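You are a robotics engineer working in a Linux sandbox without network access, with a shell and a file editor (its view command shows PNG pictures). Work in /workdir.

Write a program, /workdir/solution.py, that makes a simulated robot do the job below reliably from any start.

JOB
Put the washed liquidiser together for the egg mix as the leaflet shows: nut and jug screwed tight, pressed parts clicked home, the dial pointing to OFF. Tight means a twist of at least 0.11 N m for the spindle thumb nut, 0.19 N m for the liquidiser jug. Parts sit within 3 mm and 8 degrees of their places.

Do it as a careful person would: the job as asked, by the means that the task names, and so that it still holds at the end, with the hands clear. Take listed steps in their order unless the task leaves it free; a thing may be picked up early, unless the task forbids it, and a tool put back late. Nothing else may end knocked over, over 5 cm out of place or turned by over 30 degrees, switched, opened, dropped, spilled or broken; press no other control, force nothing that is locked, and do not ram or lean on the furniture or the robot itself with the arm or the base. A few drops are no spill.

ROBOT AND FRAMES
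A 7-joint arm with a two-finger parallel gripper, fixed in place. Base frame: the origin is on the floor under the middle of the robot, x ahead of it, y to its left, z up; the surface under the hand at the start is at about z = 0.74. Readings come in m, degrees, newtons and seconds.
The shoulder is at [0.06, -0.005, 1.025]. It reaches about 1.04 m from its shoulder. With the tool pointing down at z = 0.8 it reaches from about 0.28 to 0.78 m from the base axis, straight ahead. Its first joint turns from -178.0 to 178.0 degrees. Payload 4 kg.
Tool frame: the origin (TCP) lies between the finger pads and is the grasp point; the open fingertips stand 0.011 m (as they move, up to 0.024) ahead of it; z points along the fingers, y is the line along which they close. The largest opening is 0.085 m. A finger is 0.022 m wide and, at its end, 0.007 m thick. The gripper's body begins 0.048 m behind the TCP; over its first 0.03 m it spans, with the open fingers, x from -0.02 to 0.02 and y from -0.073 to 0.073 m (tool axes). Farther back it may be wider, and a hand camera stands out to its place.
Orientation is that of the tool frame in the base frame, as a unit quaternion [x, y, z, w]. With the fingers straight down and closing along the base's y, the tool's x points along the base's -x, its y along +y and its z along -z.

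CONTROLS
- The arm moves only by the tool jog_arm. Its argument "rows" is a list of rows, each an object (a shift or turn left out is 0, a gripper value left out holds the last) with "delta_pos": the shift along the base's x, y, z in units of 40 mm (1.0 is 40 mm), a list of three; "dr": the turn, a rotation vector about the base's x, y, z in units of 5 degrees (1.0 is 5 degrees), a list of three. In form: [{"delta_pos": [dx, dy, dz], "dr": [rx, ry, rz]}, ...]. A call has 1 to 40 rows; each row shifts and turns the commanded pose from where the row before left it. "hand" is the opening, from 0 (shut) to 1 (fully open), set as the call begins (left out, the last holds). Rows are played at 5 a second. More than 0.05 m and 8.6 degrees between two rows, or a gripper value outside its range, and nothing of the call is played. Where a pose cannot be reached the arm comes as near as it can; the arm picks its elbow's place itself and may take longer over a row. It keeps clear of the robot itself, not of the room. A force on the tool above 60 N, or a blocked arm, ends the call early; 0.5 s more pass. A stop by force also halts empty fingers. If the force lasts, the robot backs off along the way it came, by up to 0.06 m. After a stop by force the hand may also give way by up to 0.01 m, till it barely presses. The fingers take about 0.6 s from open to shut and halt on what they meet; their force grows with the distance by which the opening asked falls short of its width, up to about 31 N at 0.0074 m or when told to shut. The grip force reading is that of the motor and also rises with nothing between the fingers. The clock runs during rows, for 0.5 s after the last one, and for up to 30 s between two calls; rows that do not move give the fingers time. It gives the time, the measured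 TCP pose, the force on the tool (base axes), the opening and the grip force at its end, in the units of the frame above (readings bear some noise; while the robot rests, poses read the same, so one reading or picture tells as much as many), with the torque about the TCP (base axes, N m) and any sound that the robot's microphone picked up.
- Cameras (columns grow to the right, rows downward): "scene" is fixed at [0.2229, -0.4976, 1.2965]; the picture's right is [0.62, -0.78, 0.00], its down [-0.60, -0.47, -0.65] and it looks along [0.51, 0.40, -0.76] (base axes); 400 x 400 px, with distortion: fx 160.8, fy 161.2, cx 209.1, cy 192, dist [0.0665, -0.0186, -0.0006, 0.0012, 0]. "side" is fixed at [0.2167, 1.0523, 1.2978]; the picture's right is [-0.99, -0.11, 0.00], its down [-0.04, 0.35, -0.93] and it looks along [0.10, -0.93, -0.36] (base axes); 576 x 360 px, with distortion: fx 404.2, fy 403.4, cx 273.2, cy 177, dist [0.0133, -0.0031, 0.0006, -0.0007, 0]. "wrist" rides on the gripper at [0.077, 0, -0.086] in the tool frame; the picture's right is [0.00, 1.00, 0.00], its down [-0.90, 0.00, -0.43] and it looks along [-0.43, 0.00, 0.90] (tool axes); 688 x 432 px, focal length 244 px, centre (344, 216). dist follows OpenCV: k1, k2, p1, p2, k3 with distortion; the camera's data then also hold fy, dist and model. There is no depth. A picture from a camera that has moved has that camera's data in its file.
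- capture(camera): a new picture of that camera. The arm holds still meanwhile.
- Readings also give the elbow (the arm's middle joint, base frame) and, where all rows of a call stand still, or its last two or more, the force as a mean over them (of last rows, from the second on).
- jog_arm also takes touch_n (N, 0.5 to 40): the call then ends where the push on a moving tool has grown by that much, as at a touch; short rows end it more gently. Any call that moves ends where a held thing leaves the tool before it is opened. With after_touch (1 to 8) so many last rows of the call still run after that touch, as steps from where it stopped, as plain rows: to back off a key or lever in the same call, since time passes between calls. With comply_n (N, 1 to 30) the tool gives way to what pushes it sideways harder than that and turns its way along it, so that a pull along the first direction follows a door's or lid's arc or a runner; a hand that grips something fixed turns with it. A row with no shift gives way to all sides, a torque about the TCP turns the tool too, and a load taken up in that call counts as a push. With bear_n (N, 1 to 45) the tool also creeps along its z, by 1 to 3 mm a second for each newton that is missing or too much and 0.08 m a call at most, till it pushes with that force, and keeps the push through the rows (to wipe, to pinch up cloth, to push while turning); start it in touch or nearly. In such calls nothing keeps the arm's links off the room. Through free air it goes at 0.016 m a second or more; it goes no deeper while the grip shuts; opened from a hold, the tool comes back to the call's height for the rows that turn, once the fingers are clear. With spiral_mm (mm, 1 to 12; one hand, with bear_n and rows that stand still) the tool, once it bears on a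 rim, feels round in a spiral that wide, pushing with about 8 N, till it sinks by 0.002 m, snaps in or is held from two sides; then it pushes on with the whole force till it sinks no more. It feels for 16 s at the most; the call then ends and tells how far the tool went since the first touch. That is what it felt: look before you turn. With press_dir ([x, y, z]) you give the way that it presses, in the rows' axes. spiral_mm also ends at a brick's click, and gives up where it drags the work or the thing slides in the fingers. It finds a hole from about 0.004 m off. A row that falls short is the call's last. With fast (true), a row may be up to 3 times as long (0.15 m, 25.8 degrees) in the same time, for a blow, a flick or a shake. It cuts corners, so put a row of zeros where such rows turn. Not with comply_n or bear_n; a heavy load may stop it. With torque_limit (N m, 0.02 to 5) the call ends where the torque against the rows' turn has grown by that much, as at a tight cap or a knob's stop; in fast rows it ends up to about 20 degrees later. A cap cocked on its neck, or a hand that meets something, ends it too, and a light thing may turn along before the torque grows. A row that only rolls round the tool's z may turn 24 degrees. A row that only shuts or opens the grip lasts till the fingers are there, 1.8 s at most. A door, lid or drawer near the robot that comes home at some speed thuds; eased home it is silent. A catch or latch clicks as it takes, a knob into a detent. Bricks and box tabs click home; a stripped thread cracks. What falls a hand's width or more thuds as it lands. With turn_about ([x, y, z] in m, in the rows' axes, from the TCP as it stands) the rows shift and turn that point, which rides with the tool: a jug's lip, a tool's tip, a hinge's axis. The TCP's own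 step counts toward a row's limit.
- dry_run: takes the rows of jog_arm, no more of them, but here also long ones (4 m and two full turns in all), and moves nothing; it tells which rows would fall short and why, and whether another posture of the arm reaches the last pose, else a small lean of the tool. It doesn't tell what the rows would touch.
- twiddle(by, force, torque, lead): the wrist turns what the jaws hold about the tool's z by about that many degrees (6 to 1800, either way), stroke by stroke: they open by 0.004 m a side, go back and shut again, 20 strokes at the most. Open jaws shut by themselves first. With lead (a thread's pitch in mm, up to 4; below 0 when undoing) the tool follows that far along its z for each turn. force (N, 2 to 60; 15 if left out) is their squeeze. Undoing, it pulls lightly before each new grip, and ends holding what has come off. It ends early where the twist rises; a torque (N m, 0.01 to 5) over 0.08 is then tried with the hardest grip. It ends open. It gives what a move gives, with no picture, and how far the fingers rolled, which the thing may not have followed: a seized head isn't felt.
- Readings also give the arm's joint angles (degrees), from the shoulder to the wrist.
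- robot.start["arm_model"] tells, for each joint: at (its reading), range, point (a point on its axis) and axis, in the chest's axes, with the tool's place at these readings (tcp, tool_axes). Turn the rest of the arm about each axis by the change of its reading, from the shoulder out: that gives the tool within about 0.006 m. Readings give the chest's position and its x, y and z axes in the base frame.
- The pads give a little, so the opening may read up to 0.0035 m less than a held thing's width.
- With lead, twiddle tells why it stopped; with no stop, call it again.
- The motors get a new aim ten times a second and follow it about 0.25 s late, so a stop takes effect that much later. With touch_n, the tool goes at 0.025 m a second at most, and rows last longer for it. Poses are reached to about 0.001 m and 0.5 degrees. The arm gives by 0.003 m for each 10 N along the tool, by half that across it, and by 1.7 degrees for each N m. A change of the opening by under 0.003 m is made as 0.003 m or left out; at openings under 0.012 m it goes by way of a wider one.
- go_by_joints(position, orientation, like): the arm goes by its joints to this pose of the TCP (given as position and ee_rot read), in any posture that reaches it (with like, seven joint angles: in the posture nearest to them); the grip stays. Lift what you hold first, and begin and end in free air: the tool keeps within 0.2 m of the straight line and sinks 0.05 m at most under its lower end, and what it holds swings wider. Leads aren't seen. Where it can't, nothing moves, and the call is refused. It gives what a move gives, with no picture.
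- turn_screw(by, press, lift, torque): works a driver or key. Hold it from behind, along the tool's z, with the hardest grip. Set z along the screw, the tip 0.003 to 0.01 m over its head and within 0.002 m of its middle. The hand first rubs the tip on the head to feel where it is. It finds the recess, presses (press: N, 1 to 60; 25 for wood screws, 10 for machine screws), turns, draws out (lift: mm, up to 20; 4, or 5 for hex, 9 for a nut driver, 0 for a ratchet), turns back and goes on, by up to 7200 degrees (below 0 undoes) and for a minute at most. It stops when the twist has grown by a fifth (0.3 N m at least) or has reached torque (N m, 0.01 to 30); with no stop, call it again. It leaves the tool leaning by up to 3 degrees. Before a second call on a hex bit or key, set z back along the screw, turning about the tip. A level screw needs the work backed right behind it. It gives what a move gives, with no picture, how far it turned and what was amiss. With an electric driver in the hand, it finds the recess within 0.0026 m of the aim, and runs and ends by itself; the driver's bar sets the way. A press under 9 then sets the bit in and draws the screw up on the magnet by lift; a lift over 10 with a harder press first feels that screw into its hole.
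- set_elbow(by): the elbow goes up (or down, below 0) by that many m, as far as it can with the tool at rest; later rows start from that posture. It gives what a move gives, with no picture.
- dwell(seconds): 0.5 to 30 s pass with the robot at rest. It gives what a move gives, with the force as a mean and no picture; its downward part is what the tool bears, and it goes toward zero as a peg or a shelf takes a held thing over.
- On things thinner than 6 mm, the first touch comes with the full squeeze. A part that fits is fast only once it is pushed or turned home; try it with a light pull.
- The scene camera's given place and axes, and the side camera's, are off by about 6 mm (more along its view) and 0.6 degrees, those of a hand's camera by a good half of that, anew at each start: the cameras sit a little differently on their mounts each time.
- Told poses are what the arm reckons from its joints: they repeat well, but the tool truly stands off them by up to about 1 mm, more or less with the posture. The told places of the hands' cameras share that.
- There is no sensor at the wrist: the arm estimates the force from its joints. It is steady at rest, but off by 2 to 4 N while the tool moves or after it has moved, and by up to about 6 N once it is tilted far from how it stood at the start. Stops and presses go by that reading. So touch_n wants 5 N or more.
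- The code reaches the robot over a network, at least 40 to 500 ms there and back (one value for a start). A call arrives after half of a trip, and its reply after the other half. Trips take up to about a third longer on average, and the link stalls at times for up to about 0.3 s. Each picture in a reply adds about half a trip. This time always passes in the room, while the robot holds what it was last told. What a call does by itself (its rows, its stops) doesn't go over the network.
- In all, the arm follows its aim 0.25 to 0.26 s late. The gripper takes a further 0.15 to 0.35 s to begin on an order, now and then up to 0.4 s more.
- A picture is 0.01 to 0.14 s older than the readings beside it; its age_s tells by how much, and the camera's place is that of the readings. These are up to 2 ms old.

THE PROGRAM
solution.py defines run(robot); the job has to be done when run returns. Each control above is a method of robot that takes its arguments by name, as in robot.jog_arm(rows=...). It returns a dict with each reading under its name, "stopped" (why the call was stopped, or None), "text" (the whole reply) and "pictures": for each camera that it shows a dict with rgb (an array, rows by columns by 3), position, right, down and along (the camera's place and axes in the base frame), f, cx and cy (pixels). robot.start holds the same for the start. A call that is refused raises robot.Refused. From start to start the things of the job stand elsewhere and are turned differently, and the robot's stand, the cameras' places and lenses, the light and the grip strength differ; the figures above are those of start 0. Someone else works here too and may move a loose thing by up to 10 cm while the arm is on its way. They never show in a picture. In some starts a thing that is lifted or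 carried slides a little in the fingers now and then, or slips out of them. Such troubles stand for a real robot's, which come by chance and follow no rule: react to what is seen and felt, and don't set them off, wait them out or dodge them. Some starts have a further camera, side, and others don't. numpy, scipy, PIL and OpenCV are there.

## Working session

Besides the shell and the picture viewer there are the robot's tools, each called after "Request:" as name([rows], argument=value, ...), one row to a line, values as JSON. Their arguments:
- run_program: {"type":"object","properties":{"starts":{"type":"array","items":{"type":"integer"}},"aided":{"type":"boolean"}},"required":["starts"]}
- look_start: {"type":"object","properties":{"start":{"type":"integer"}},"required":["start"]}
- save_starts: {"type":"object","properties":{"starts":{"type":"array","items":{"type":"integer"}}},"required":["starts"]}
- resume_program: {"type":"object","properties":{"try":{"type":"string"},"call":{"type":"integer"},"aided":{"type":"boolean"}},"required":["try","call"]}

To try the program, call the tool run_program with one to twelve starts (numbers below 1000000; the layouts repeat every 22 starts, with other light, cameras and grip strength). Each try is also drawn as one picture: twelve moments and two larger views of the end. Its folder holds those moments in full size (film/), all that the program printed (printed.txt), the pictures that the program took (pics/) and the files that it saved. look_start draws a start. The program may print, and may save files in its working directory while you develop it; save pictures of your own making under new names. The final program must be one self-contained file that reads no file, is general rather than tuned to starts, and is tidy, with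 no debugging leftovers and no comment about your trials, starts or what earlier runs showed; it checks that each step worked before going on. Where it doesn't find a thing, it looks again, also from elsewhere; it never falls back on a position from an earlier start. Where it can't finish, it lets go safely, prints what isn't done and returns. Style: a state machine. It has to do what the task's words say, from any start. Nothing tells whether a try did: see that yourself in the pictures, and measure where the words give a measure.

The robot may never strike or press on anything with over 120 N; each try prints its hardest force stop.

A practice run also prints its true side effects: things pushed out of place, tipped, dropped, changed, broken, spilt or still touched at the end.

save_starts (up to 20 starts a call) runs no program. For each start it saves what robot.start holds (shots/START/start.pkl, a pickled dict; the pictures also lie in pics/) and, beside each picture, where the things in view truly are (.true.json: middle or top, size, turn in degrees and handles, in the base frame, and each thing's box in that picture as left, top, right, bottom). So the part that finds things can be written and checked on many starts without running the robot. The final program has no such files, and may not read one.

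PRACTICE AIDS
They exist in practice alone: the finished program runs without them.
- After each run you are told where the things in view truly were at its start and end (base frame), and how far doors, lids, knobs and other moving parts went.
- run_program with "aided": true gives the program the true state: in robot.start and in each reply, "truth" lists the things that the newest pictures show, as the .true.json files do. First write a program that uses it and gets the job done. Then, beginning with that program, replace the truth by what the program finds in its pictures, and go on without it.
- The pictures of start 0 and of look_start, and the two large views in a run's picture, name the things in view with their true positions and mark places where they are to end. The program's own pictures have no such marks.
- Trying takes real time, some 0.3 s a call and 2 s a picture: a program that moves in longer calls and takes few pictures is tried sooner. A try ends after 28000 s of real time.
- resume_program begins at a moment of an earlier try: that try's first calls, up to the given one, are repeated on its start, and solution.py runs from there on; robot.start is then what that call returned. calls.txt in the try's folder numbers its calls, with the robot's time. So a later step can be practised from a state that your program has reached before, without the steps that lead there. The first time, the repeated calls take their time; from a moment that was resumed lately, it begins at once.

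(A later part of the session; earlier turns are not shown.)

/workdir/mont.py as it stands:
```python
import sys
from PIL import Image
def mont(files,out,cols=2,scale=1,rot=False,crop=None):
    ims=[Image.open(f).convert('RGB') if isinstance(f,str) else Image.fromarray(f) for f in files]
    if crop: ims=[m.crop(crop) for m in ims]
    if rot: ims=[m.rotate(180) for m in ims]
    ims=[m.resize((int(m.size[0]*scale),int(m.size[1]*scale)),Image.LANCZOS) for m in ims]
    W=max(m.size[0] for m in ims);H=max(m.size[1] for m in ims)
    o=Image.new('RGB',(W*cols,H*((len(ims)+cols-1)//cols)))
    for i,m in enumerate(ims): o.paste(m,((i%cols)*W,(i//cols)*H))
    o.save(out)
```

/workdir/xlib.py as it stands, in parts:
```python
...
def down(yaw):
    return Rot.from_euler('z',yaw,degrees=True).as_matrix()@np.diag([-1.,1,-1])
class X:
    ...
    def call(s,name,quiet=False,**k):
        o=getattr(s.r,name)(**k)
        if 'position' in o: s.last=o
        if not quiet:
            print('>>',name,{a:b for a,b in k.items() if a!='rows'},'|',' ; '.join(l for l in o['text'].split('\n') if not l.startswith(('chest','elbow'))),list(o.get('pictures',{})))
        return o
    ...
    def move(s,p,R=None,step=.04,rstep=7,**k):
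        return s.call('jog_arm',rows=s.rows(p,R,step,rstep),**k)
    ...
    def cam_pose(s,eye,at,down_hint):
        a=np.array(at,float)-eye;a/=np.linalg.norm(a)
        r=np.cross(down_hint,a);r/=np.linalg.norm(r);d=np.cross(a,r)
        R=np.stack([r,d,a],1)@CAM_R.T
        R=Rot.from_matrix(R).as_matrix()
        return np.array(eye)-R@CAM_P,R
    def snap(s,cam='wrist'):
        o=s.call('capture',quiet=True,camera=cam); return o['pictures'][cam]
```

View /workdir/v/a.png

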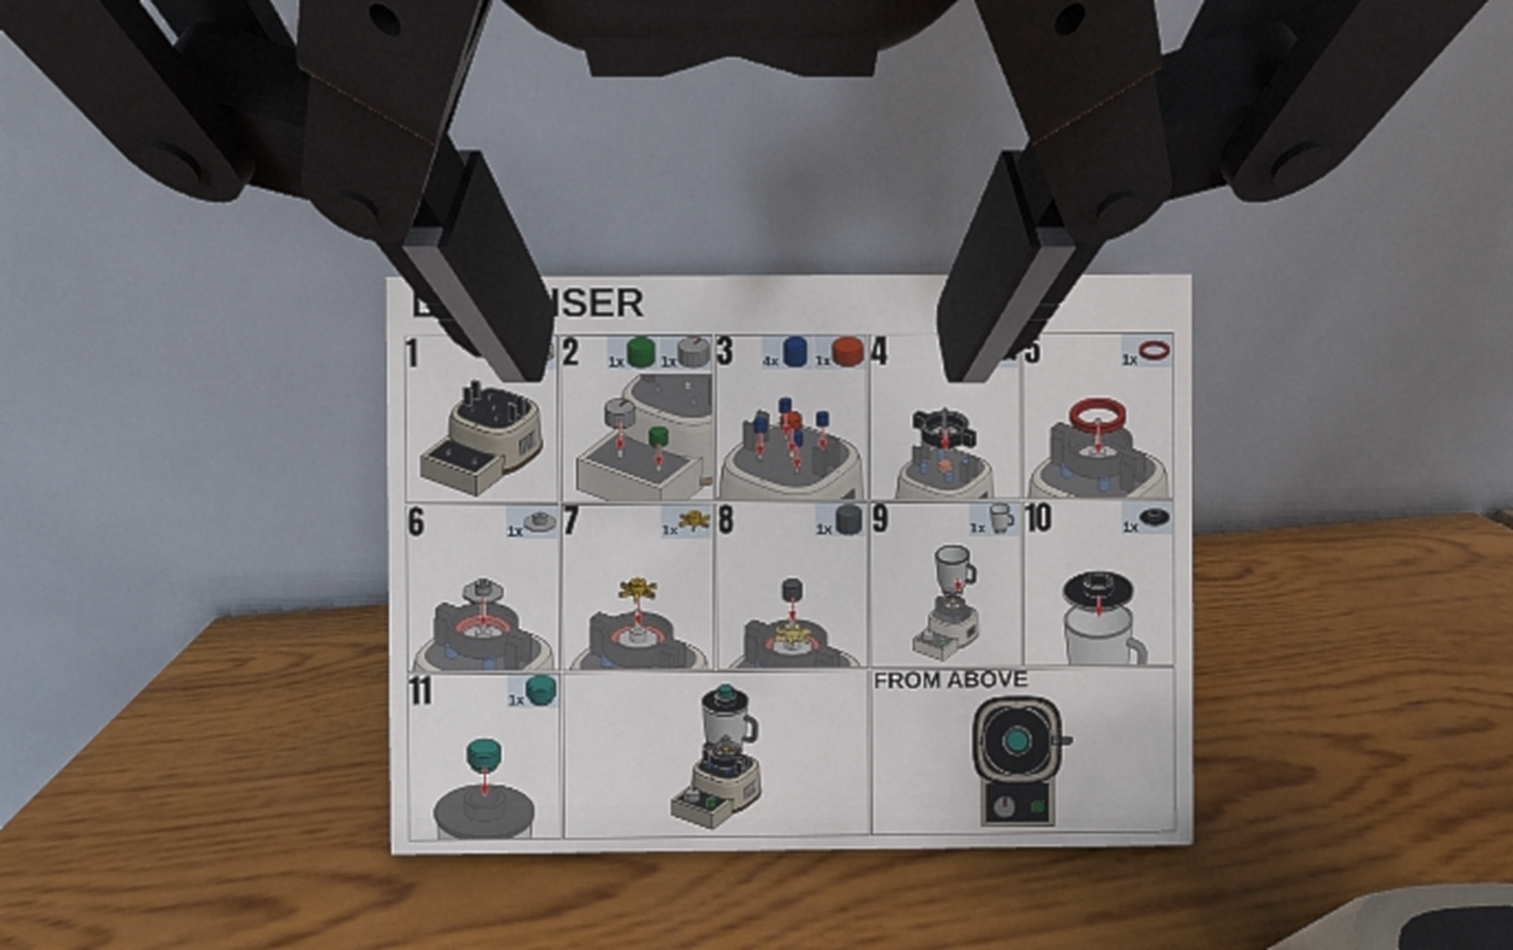

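View /workdir/v/b.png

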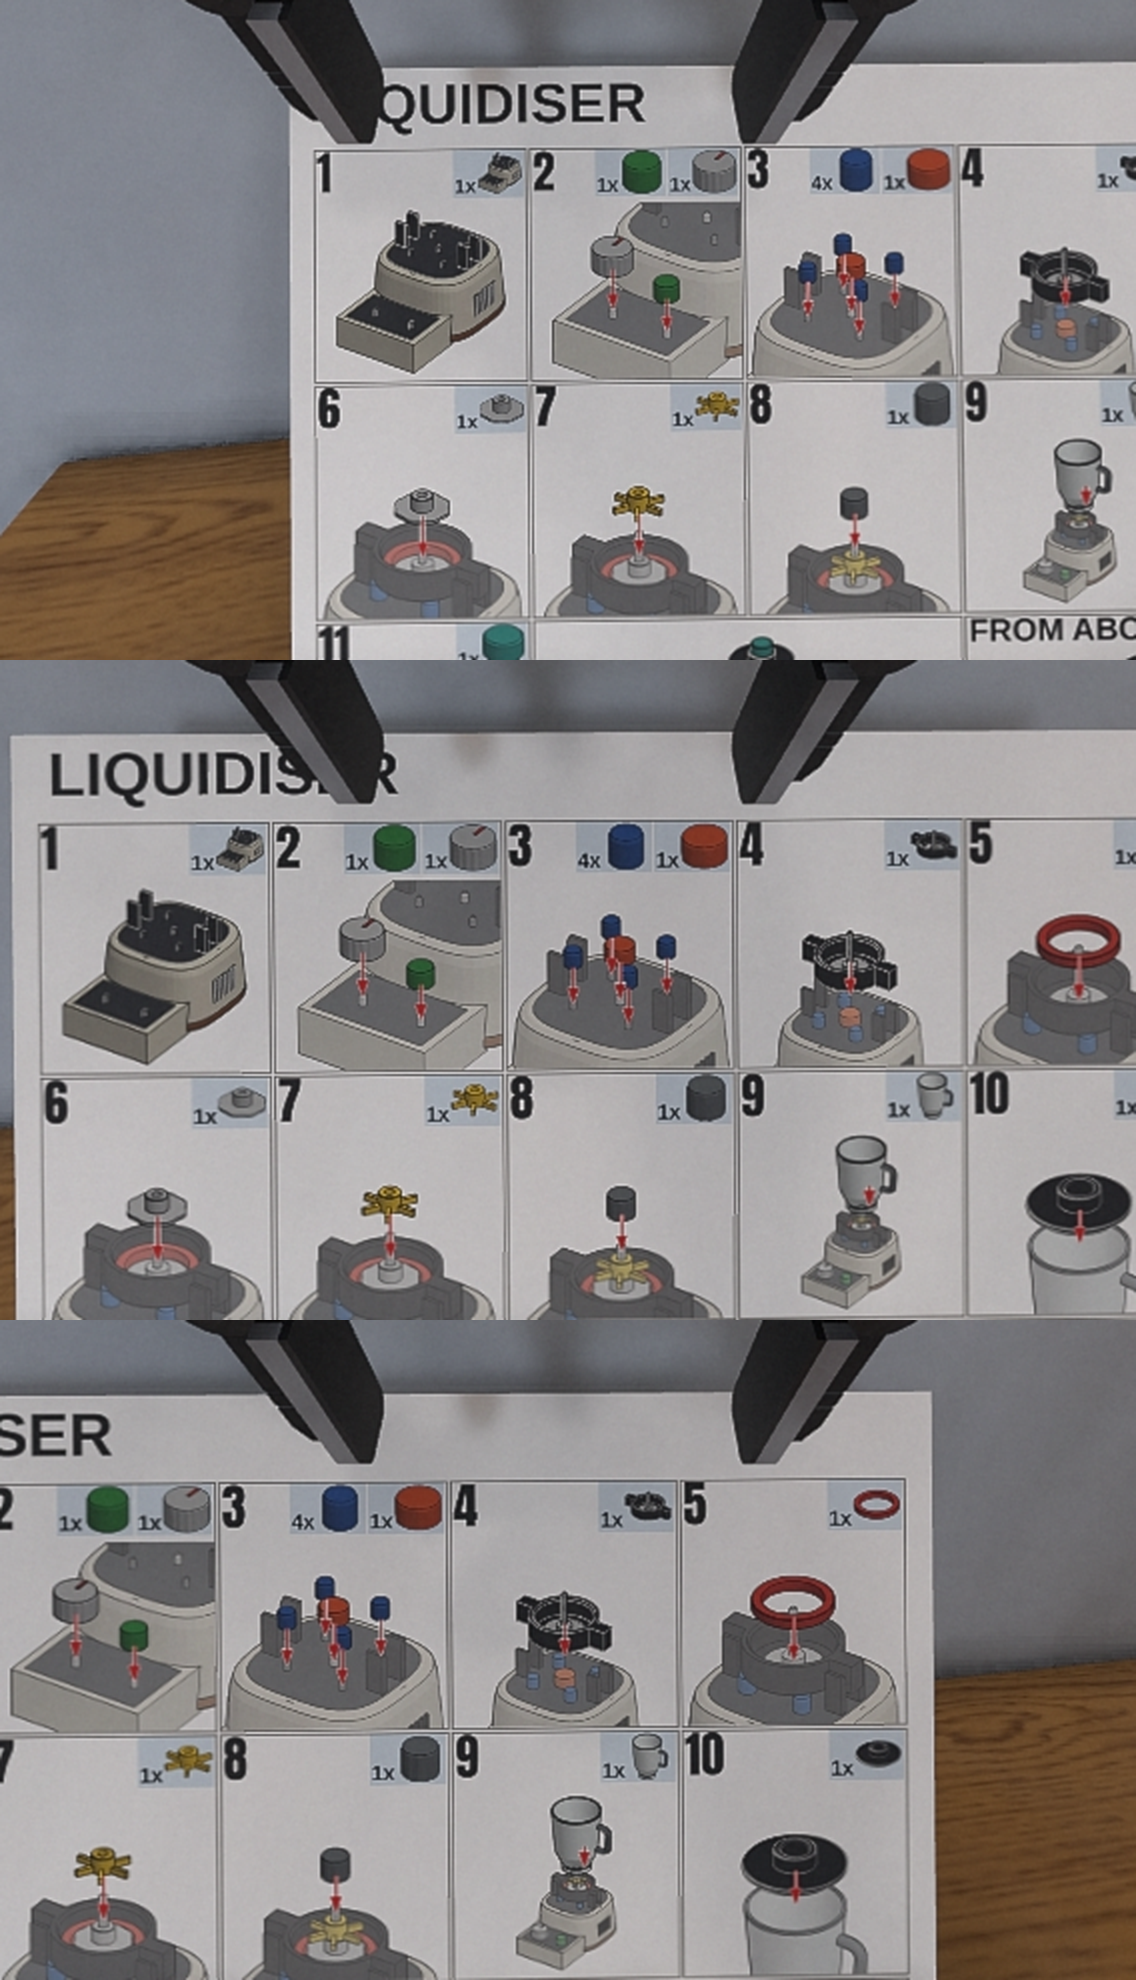

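View /workdir/v/c.png

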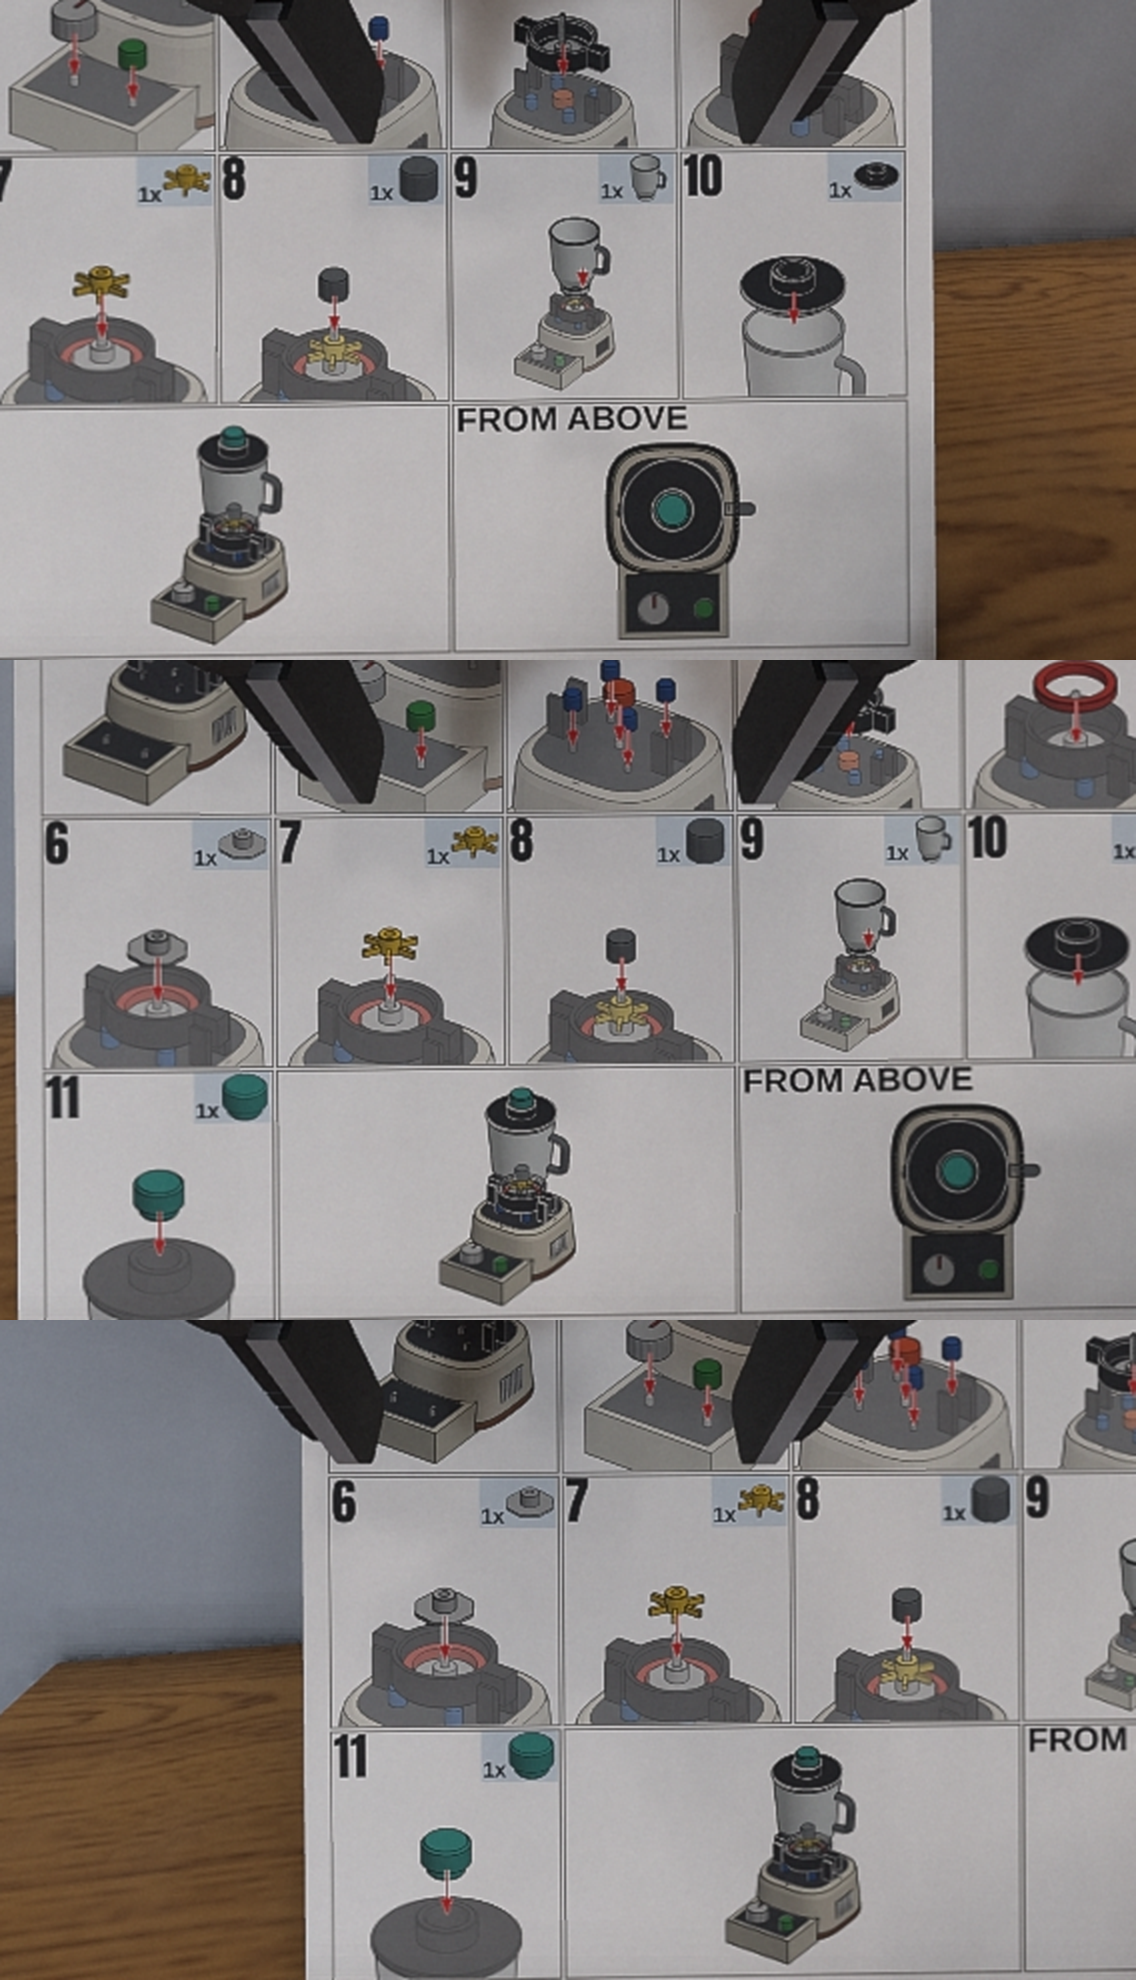

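```bash
cd /workdir; cat > lay.py <<'E'
import pickle,json,glob,numpy as np
L={}
for s in range(40):
    for f in glob.glob(f'/workdir/shots/{s}/pics/*.true.json'):
        for t in json.load(open(f))['things']:
            L.setdefault(s%22,{})[(t['name'],tuple(t['centre']))]=t
if __name__=='__main__':
  for s,T in L.items():
    g=lambda n:[t for (m,c),t in T.items() if m==n][0]
    b=g('liquidiser base');j=g('liquidiser jug')
    a=np.radians(b['yaw']); ax=np.array(b['centre'][:2])+0.031*np.array([-np.sin(a),np.cos(a)]); pn=np.array(b['centre'][:2])-0.067*np.array([-np.sin(a),np.cos(a)])
    r=lambda p:round(float(np.hypot(p[0]-.06,p[1])),2)
    print(s,len(T),'base',b['centre'][:2],b['yaw'],r(ax),r(pn),'jug',j['centre'][:2],j['yaw'],r(j['centre']),'far',[(n.split()[-1],r(c)) for (n,c) in T if r(c)>.72 and 'liq' not in n])
E
python3 lay.py
cat > e2.py <<'E'
def run(robot):
    x=X(robot)
    T={t['name']:t for t in robot.start['truth']}
    def q(R): return Rot.from_matrix(R).as_quat().tolist()
    x.call('go_by_joints',position=[0.45,0,1.05],orientation=q(down(180)),like=[0,20,0,90,0,70,0])
    def view(at,az,el,d,off=0):
        at=np.array(at,float)
        v=np.array([np.cos(np.radians(az))*np.cos(np.radians(el)),np.sin(np.radians(az))*np.cos(np.radians(el)),np.sin(np.radians(el))])
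        eye=at+d*v
        e2=np.radians(el-off)
        a=-np.array([np.cos(np.radians(az))*np.cos(e2),np.sin(np.radians(az))*np.cos(e2),np.sin(e2)])
        dn=np.array([-np.cos(np.radians(az))*np.sin(e2),-np.sin(np.radians(az))*np.sin(e2),np.cos(e2)])
        p,R=x.cam_pose(eye,eye+a,dn)
        x.move(p,R,quiet=True); x.snap(); print(np.round(p,4),x.last['position'],x.last['joint angles'],x.last['stopped'])
    def up(): x.move([x.p[0],x.p[1],0.95],quiet=True)
    b=T['liquidiser base'];a=np.radians(b['yaw']);ey=np.array([-np.sin(a),np.cos(a),0])
    c=np.array(b['centre'])+0.031*ey;c[2]=0.83
    view(c,0,90,0.22,25)
    for az in (-100,-50,0,50,90): view(c,az,55,0.16,5)
    view(c,0,90,0.14,25)
    c2=np.array(b['centre'])-0.067*ey;c2[2]=0.79
    view(c2,0,90,0.19,25)
    view(c2,80,90,0.19,25)
    view(c2,80,45,0.16,15)
    up()
    for n in ['drive gear','speed dial','frothing disc','jug collar','seal ring','spindle thumb nut','rubber buffer','jug lid','filler stopper']:
        c=np.array(T[n]['centre']);print(n,T[n])
        x.move([c[0]-.07,c[1],0.95],down(180),quiet=True)
        h=T[n]['size'][2]/2
        view(c,0,90,0.115+h,25)
        x.move([c[0],c[1],0.92],down(270),quiet=True)
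        view(c,90 if n!='jug lid' else 30,45,0.14+h,12)
        up()
E
cat xlib.py e2.py > solution.py
```

```text
0 16 base [0.651, -0.149] -95.0 0.64 0.54 jug [0.722, -0.325] 7.0 0.74 far [('buffer', 0.73), ('lid', 0.74), ('stopper', 0.85)]
1 16 base [0.57, -0.149] -86.0 0.56 0.47 jug [0.663, -0.337] -178.0 0.69 far [('stopper', 0.74)]
2 15 base [0.645, -0.177] -98.0 0.64 0.55 jug [0.704, -0.345] -94.0 0.73 far [('star', 0.75), ('nut', 0.79), ('stopper', 0.8)]
3 16 base [0.477, -0.225] -102.0 0.5 0.41 jug [0.746, -0.275] 62.0 0.74 far [('star', 0.78), ('stopper', 0.76)]
4 16 base [0.604, -0.174] 101.0 0.54 0.63 jug [0.824, -0.416] 110.0 0.87 far []
5 16 base [0.597, -0.141] -86.0 0.58 0.49 jug [0.6, -0.337] -124.0 0.64 far [('ring', 0.76)]
6 15 base [0.571, 0.088] -10.0 0.53 0.5 jug [0.644, -0.202] 6.0 0.62 far [('star', 0.8), ('buffer', 0.81)]
7 16 base [0.349, -0.531] -154.0 0.64 0.54 jug [0.421, -0.775] -141.0 0.85 far [('dial', 0.74), ('button', 0.78)]
8 16 base [0.683, 0.047] 15.0 0.62 0.64 jug [0.745, -0.188] -37.0 0.71 far [('buffer', 0.78)]
9 16 base [0.437, -0.549] -45.0 0.66 0.68 jug [0.17, -0.74] -34.0 0.75 far [('collar', 0.74), ('lid', 0.83)]
10 17 base [0.5, -0.471] -138.0 0.68 0.58 jug [0.384, -0.648] 50.0 0.72 far [('collar', 0.75), ('star', 0.79), ('dial', 0.79)]
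11 16 base [0.386, -0.591] 126.0 0.68 0.67 jug [0.443, -0.848] -32.0 0.93 far [('collar', 0.73)]
12 16 base [0.498, -0.079] -90.0 0.48 0.38 jug [0.805, -0.195] 177.0 0.77 far [('buffer', 0.78)]
13 15 base [0.371, -0.532] 176.0 0.64 0.56 jug [0.192, -0.772] 73.0 0.78 far [('gear', 0.73), ('stopper', 0.83), ('buffer', 0.77)]
14 16 base [0.451, 0.031] -103.0 0.42 0.33 jug [0.608, -0.228] 84.0 0.59 far []
15 16 base [0.43, -0.512] -127.0 0.66 0.57 jug [0.33, -0.834] -164.0 0.88 far [('collar', 0.73), ('lid', 0.73), ('buffer', 0.82)]
16 16 base [0.648, -0.046] -88.0 0.62 0.52 jug [0.659, -0.216] -58.0 0.64 far [('disc', 0.79)]
17 18 base [0.428, -0.494] 47.0 0.59 0.68 jug [0.268, -0.62] 28.0 0.65 far [('disc', 0.79), ('nut', 0.78), ('nut', 0.78)]
18 16 base [0.668, -0.045] -3.0 0.61 0.61 jug [0.761, -0.285] 165.0 0.76 far [('gear', 0.76)]
19 16 base [0.575, -0.156] -169.0 0.55 0.51 jug [0.755, -0.187] 0.0 0.72 far [('star', 0.73), ('lid', 0.79)]
20 13 base [0.472, 0.004] -164.0 0.42 0.4 jug [0.743, -0.245] -74.0 0.73 far []
21 16 base [0.425, 0.104] 47.0 0.36 0.42 jug [0.784, -0.19] -50.0 0.75 far []
```

Request:
run_program(starts=[3], aided=true)

```text
start 3: the program ran to its end; ended at 178 s after 85 calls; force stops 0; side effects: none; picture: runs/004_start3/film.png
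truly, at the start (base frame, m): liquidiser base middle [0.477, -0.225, 0.798], turned -102.0 degrees; jug collar middle [0.556, 0.191, 0.765], turned 174.0 degrees; seal ring middle [0.663, 0.17, 0.744], turned -97.0 degrees; frothing disc middle [0.394, 0.091, 0.746], turned -81.0 degrees; egg beater star middle [0.721, 0.406, 0.746], turned 91.0 degrees; drive gear middle [0.611, -0.061, 0.746], turned 35.0 degrees; rubber buffer middle [0.389, 0.201, 0.746], turned 135.0 degrees; rubber buffer middle [0.609, 0.258, 0.746], turned 49.0 degrees; rubber buffer middle [0.418, 0.33, 0.746], turned 155.0 degrees; rubber buffer middle [0.54, -0.032, 0.746], turned -123.0 degrees; spindle thumb nut middle [0.684, 0.314, 0.748], turned -105.0 degrees; liquidiser jug middle [0.746, -0.275, 0.806], turned 62.0 degrees; jug lid middle [0.542, -0.417, 0.754], turned 111.0 degrees; filler stopper middle [0.616, -0.525, 0.752], turned -75.0 degrees; speed dial middle [0.654, -0.156, 0.749], turned 30.0 degrees
truly, at the end (base frame, m): liquidiser base middle [0.477, -0.225, 0.798], turned -102.0 degrees; jug collar middle [0.556, 0.191, 0.765], turned 174.0 degrees; seal ring middle [0.663, 0.17, 0.744], turned -97.0 degrees; frothing disc middle [0.394, 0.091, 0.746], turned -81.0 degrees; egg beater star middle [0.721, 0.406, 0.746], turned 91.0 degrees; drive gear middle [0.611, -0.061, 0.746], turned 35.0 degrees; spindle thumb nut middle [0.684, 0.314, 0.748], turned -105.0 degrees; liquidiser jug middle [0.746, -0.275, 0.806], turned 62.0 degrees; jug lid middle [0.542, -0.417, 0.754], turned 111.0 degrees; filler stopper middle [0.616, -0.525, 0.752], turned -75.0 degrees; speed dial middle [0.654, -0.156, 0.749], turned 30.0 degrees; teal iron lid middle [0.613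, -0.881, 0.755], turned -96.0 degrees
9, 3.6, 72.4, 34.1, 58.5, 71.0] None
frothing disc {'name': 'frothing disc', 'centre': [0.394, 0.091, 0.746], 'size': [0.04, 0.04, 0.013], 'yaw': -81.0, 'tilt': 0, 'foot_top_z': [0.74, 0.753]}
[0.3178 0.091  0.7808] [0.3182, 0.091, 0.7807] [20.1, 28.1, 1.3, 138.3, -2.7, 13.4, -16.0] None
[0.394  0.084  0.8165] [0.3938, 0.0846, 0.8166] [29.0, 39.3, -10.5, 111.9, 37.5, 57.5, 23.3] None
jug collar {'name': 'jug collar', 'centre': [0.556, 0.191, 0.765], 'size': [0.108, 0.072, 0.05], 'yaw': 174.0, 'tilt': 0, 'foot_top_z': [0.74, 0.79]}
[0.4798 0.191  0.8183] [0.4806, 0.1907, 0.8177] [24.3, 36.7, 0.1, 101.6, -0.1, 41.5, -23.9] None
[0.556  0.1971 0.8486] [0.556, 0.1969, 0.8495] [30.8, 54.8, -10.7, 65.9, 33.1, 83.2, 40.0] None
seal ring {'name': 'seal ring', 'centre': [0.663, 0.17, 0.744], 'size': [0.058, 0.058, 0.008], 'yaw': -97.0, 'tilt': 0, 'foot_top_z': [0.74, 0.748]}
[0.5868 0.17   0.7763] [0.5864, 0.1697, 0.7756] [17.7, 49.4, -0.4, 83.3, 1.1, 46.9, -18.8] None
[0.663  0.1612 0.8127] [0.6632, 0.1614, 0.8126] [25.5, 68.3, -8.0, 41.6, 34.2, 88.5, 54.0] None
spindle thumb nut {'name': 'spindle thumb nut', 'centre': [0.684, 0.314, 0.748], 'size': [0.02, 0.02, 0.017], 'yaw': -105.0, 'tilt': 0, 'foot_top_z': [0.74, 0.757]}
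[0.6078 0.314  0.7848] [0.6067, 0.3149, 0.7853] [25.4, 58.4, -10.7, 61.6, 11.1, 60.6, -36.2] None
[0.684  0.3084 0.8199] [0.6825, 0.3121, 0.8983] [28.8, 75.2, -20.7, 2.4, 26.6, 105.7, 61.5] None
rubber buffer {'name': 'rubber buffer', 'centre': [0.54, -0.032, 0.746], 'size': [0.013, 0.013, 0.013], 'yaw': -123.0, 'tilt': 0, 'foot_top_z': [0.74, 0.753]}
[ 0.4638 -0.032   0.7808] [0.4636, -0.0316, 0.7807] [-9.3, 36.6, -6.4, 114.1, 7.3, 29.4, -1.9] None
[ 0.54   -0.039   0.8165] [0.5409, -0.0393, 0.8168] [5.0, 46.1, -14.7, 95.3, 48.2, 60.8, 41.2] None
jug lid {'name': 'jug lid', 'centre': [0.542, -0.417, 0.754], 'size': [0.102, 0.102, 0.028], 'yaw': 111.0, 'tilt': 0, 'foot_top_z': [0.74, 0.768]}
[ 0.4658 -0.417   0.7963] [0.466, -0.4185, 0.7981] [-49.5, 51.1, -6.2, 74.7, 5.3, 54.1, 42.5] None
[ 0.5405 -0.4178  0.8298] [0.5412, -0.418, 0.8295] [-28.8, 72.2, -0.7, 28.8, 27.2, 96.5, 57.5] None
filler stopper {'name': 'filler stopper', 'centre': [0.616, -0.525, 0.752], 'size': [0.034, 0.034, 0.025], 'yaw': -75.0, 'tilt': 0, 'foot_top_z': [0.74, 0.765]}
[ 0.5398 -0.525   0.7928] [0.5404, -0.5256, 0.7942] [-50.0, 72.3, -11.0, 27.5, 10.3, 80.2, 45.3] None
[ 0.616  -0.5278  0.8267] [0.6169, -0.5274, 0.8266] [-32.8, 63.6, 1.5, 49.0, 31.3, 53.5, 107.6] None
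```

```bash
cd /workdir; python3 -c "
from mont import *;import glob
f=sorted(glob.glob('runs/004_start3/pics/*wrist.png'))[1:];print([x[-13:-10] for x in f])
mont(f[:10],'v/a.png',2,1.6,True,(100,0,588,300))
mont(f[10:],'v/b.png',4,2,True,(234,0,454,240))
"; python3 -c "
from lay import *
for s in (10,17):
  print(sorted(L[s]))
"
```

```text
['004', '007', '009', '012', '014', '017', '019', '022', '024', '027', '032', '036', '042', '046', '051', '055', '060', '064', '069', '073', '078', '082', '087', '091', '096', '099', '104', '108']
[('drive gear', (0.365, -0.331, 0.746)), ('egg beater star', (0.835, -0.128, 0.746)), ('filler stopper', (0.261, -0.403, 0.752)), ('frothing disc', (0.62, -0.316, 0.746)), ('frothing disc', (0.621, -0.315, 0.746)), ('jug collar', (0.762, -0.273, 0.765)), ('jug lid', (0.232, -0.704, 0.754)), ('liquidiser base', (0.5, -0.471, 0.798)), ('liquidiser jug', (0.384, -0.648, 0.806)), ('pulse button', (0.216, -0.489, 0.747)), ('rubber buffer', (0.354, -0.524, 0.746)), ('rubber buffer', (0.556, -0.261, 0.746)), ('rubber buffer', (0.557, -0.163, 0.746)), ('rubber buffer', (0.576, -0.337, 0.746)), ('seal ring', (0.756, -0.092, 0.744)), ('speed dial', (0.552, -0.624, 0.749)), ('spindle thumb nut', (0.414, -0.252, 0.748))]
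[('drive gear', (0.661, -0.313, 0.746)), ('egg beater star', (0.529, -0.19, 0.746)), ('filler stopper', (0.172, -0.57, 0.752)), ('frothing disc', (0.791, -0.31, 0.746)), ('jug collar', (0.595, -0.442, 0.765)), ('jug lid', (0.138, -0.461, 0.754)), ('liquidiser base', (0.428, -0.494, 0.798)), ('liquidiser jug', (0.268, -0.62, 0.806)), ('liquidiser jug', (0.269, -0.62, 0.806)), ('pulse button', (0.276, -0.357, 0.747)), ('rubber buffer', (0.367, -0.369, 0.746)), ('rubber buffer', (0.467, -0.344, 0.746)), ('rubber buffer', (0.496, -0.362, 0.746)), ('rubber buffer', (0.721, -0.072, 0.746)), ('seal ring', (0.613, -0.02, 0.744)), ('speed dial', (0.39, -0.27, 0.749)), ('spindle thumb nut', (0.728, -0.403, 0.748)), ('spindle thumb nut', (0.728, -0.402, 0.748))]
```

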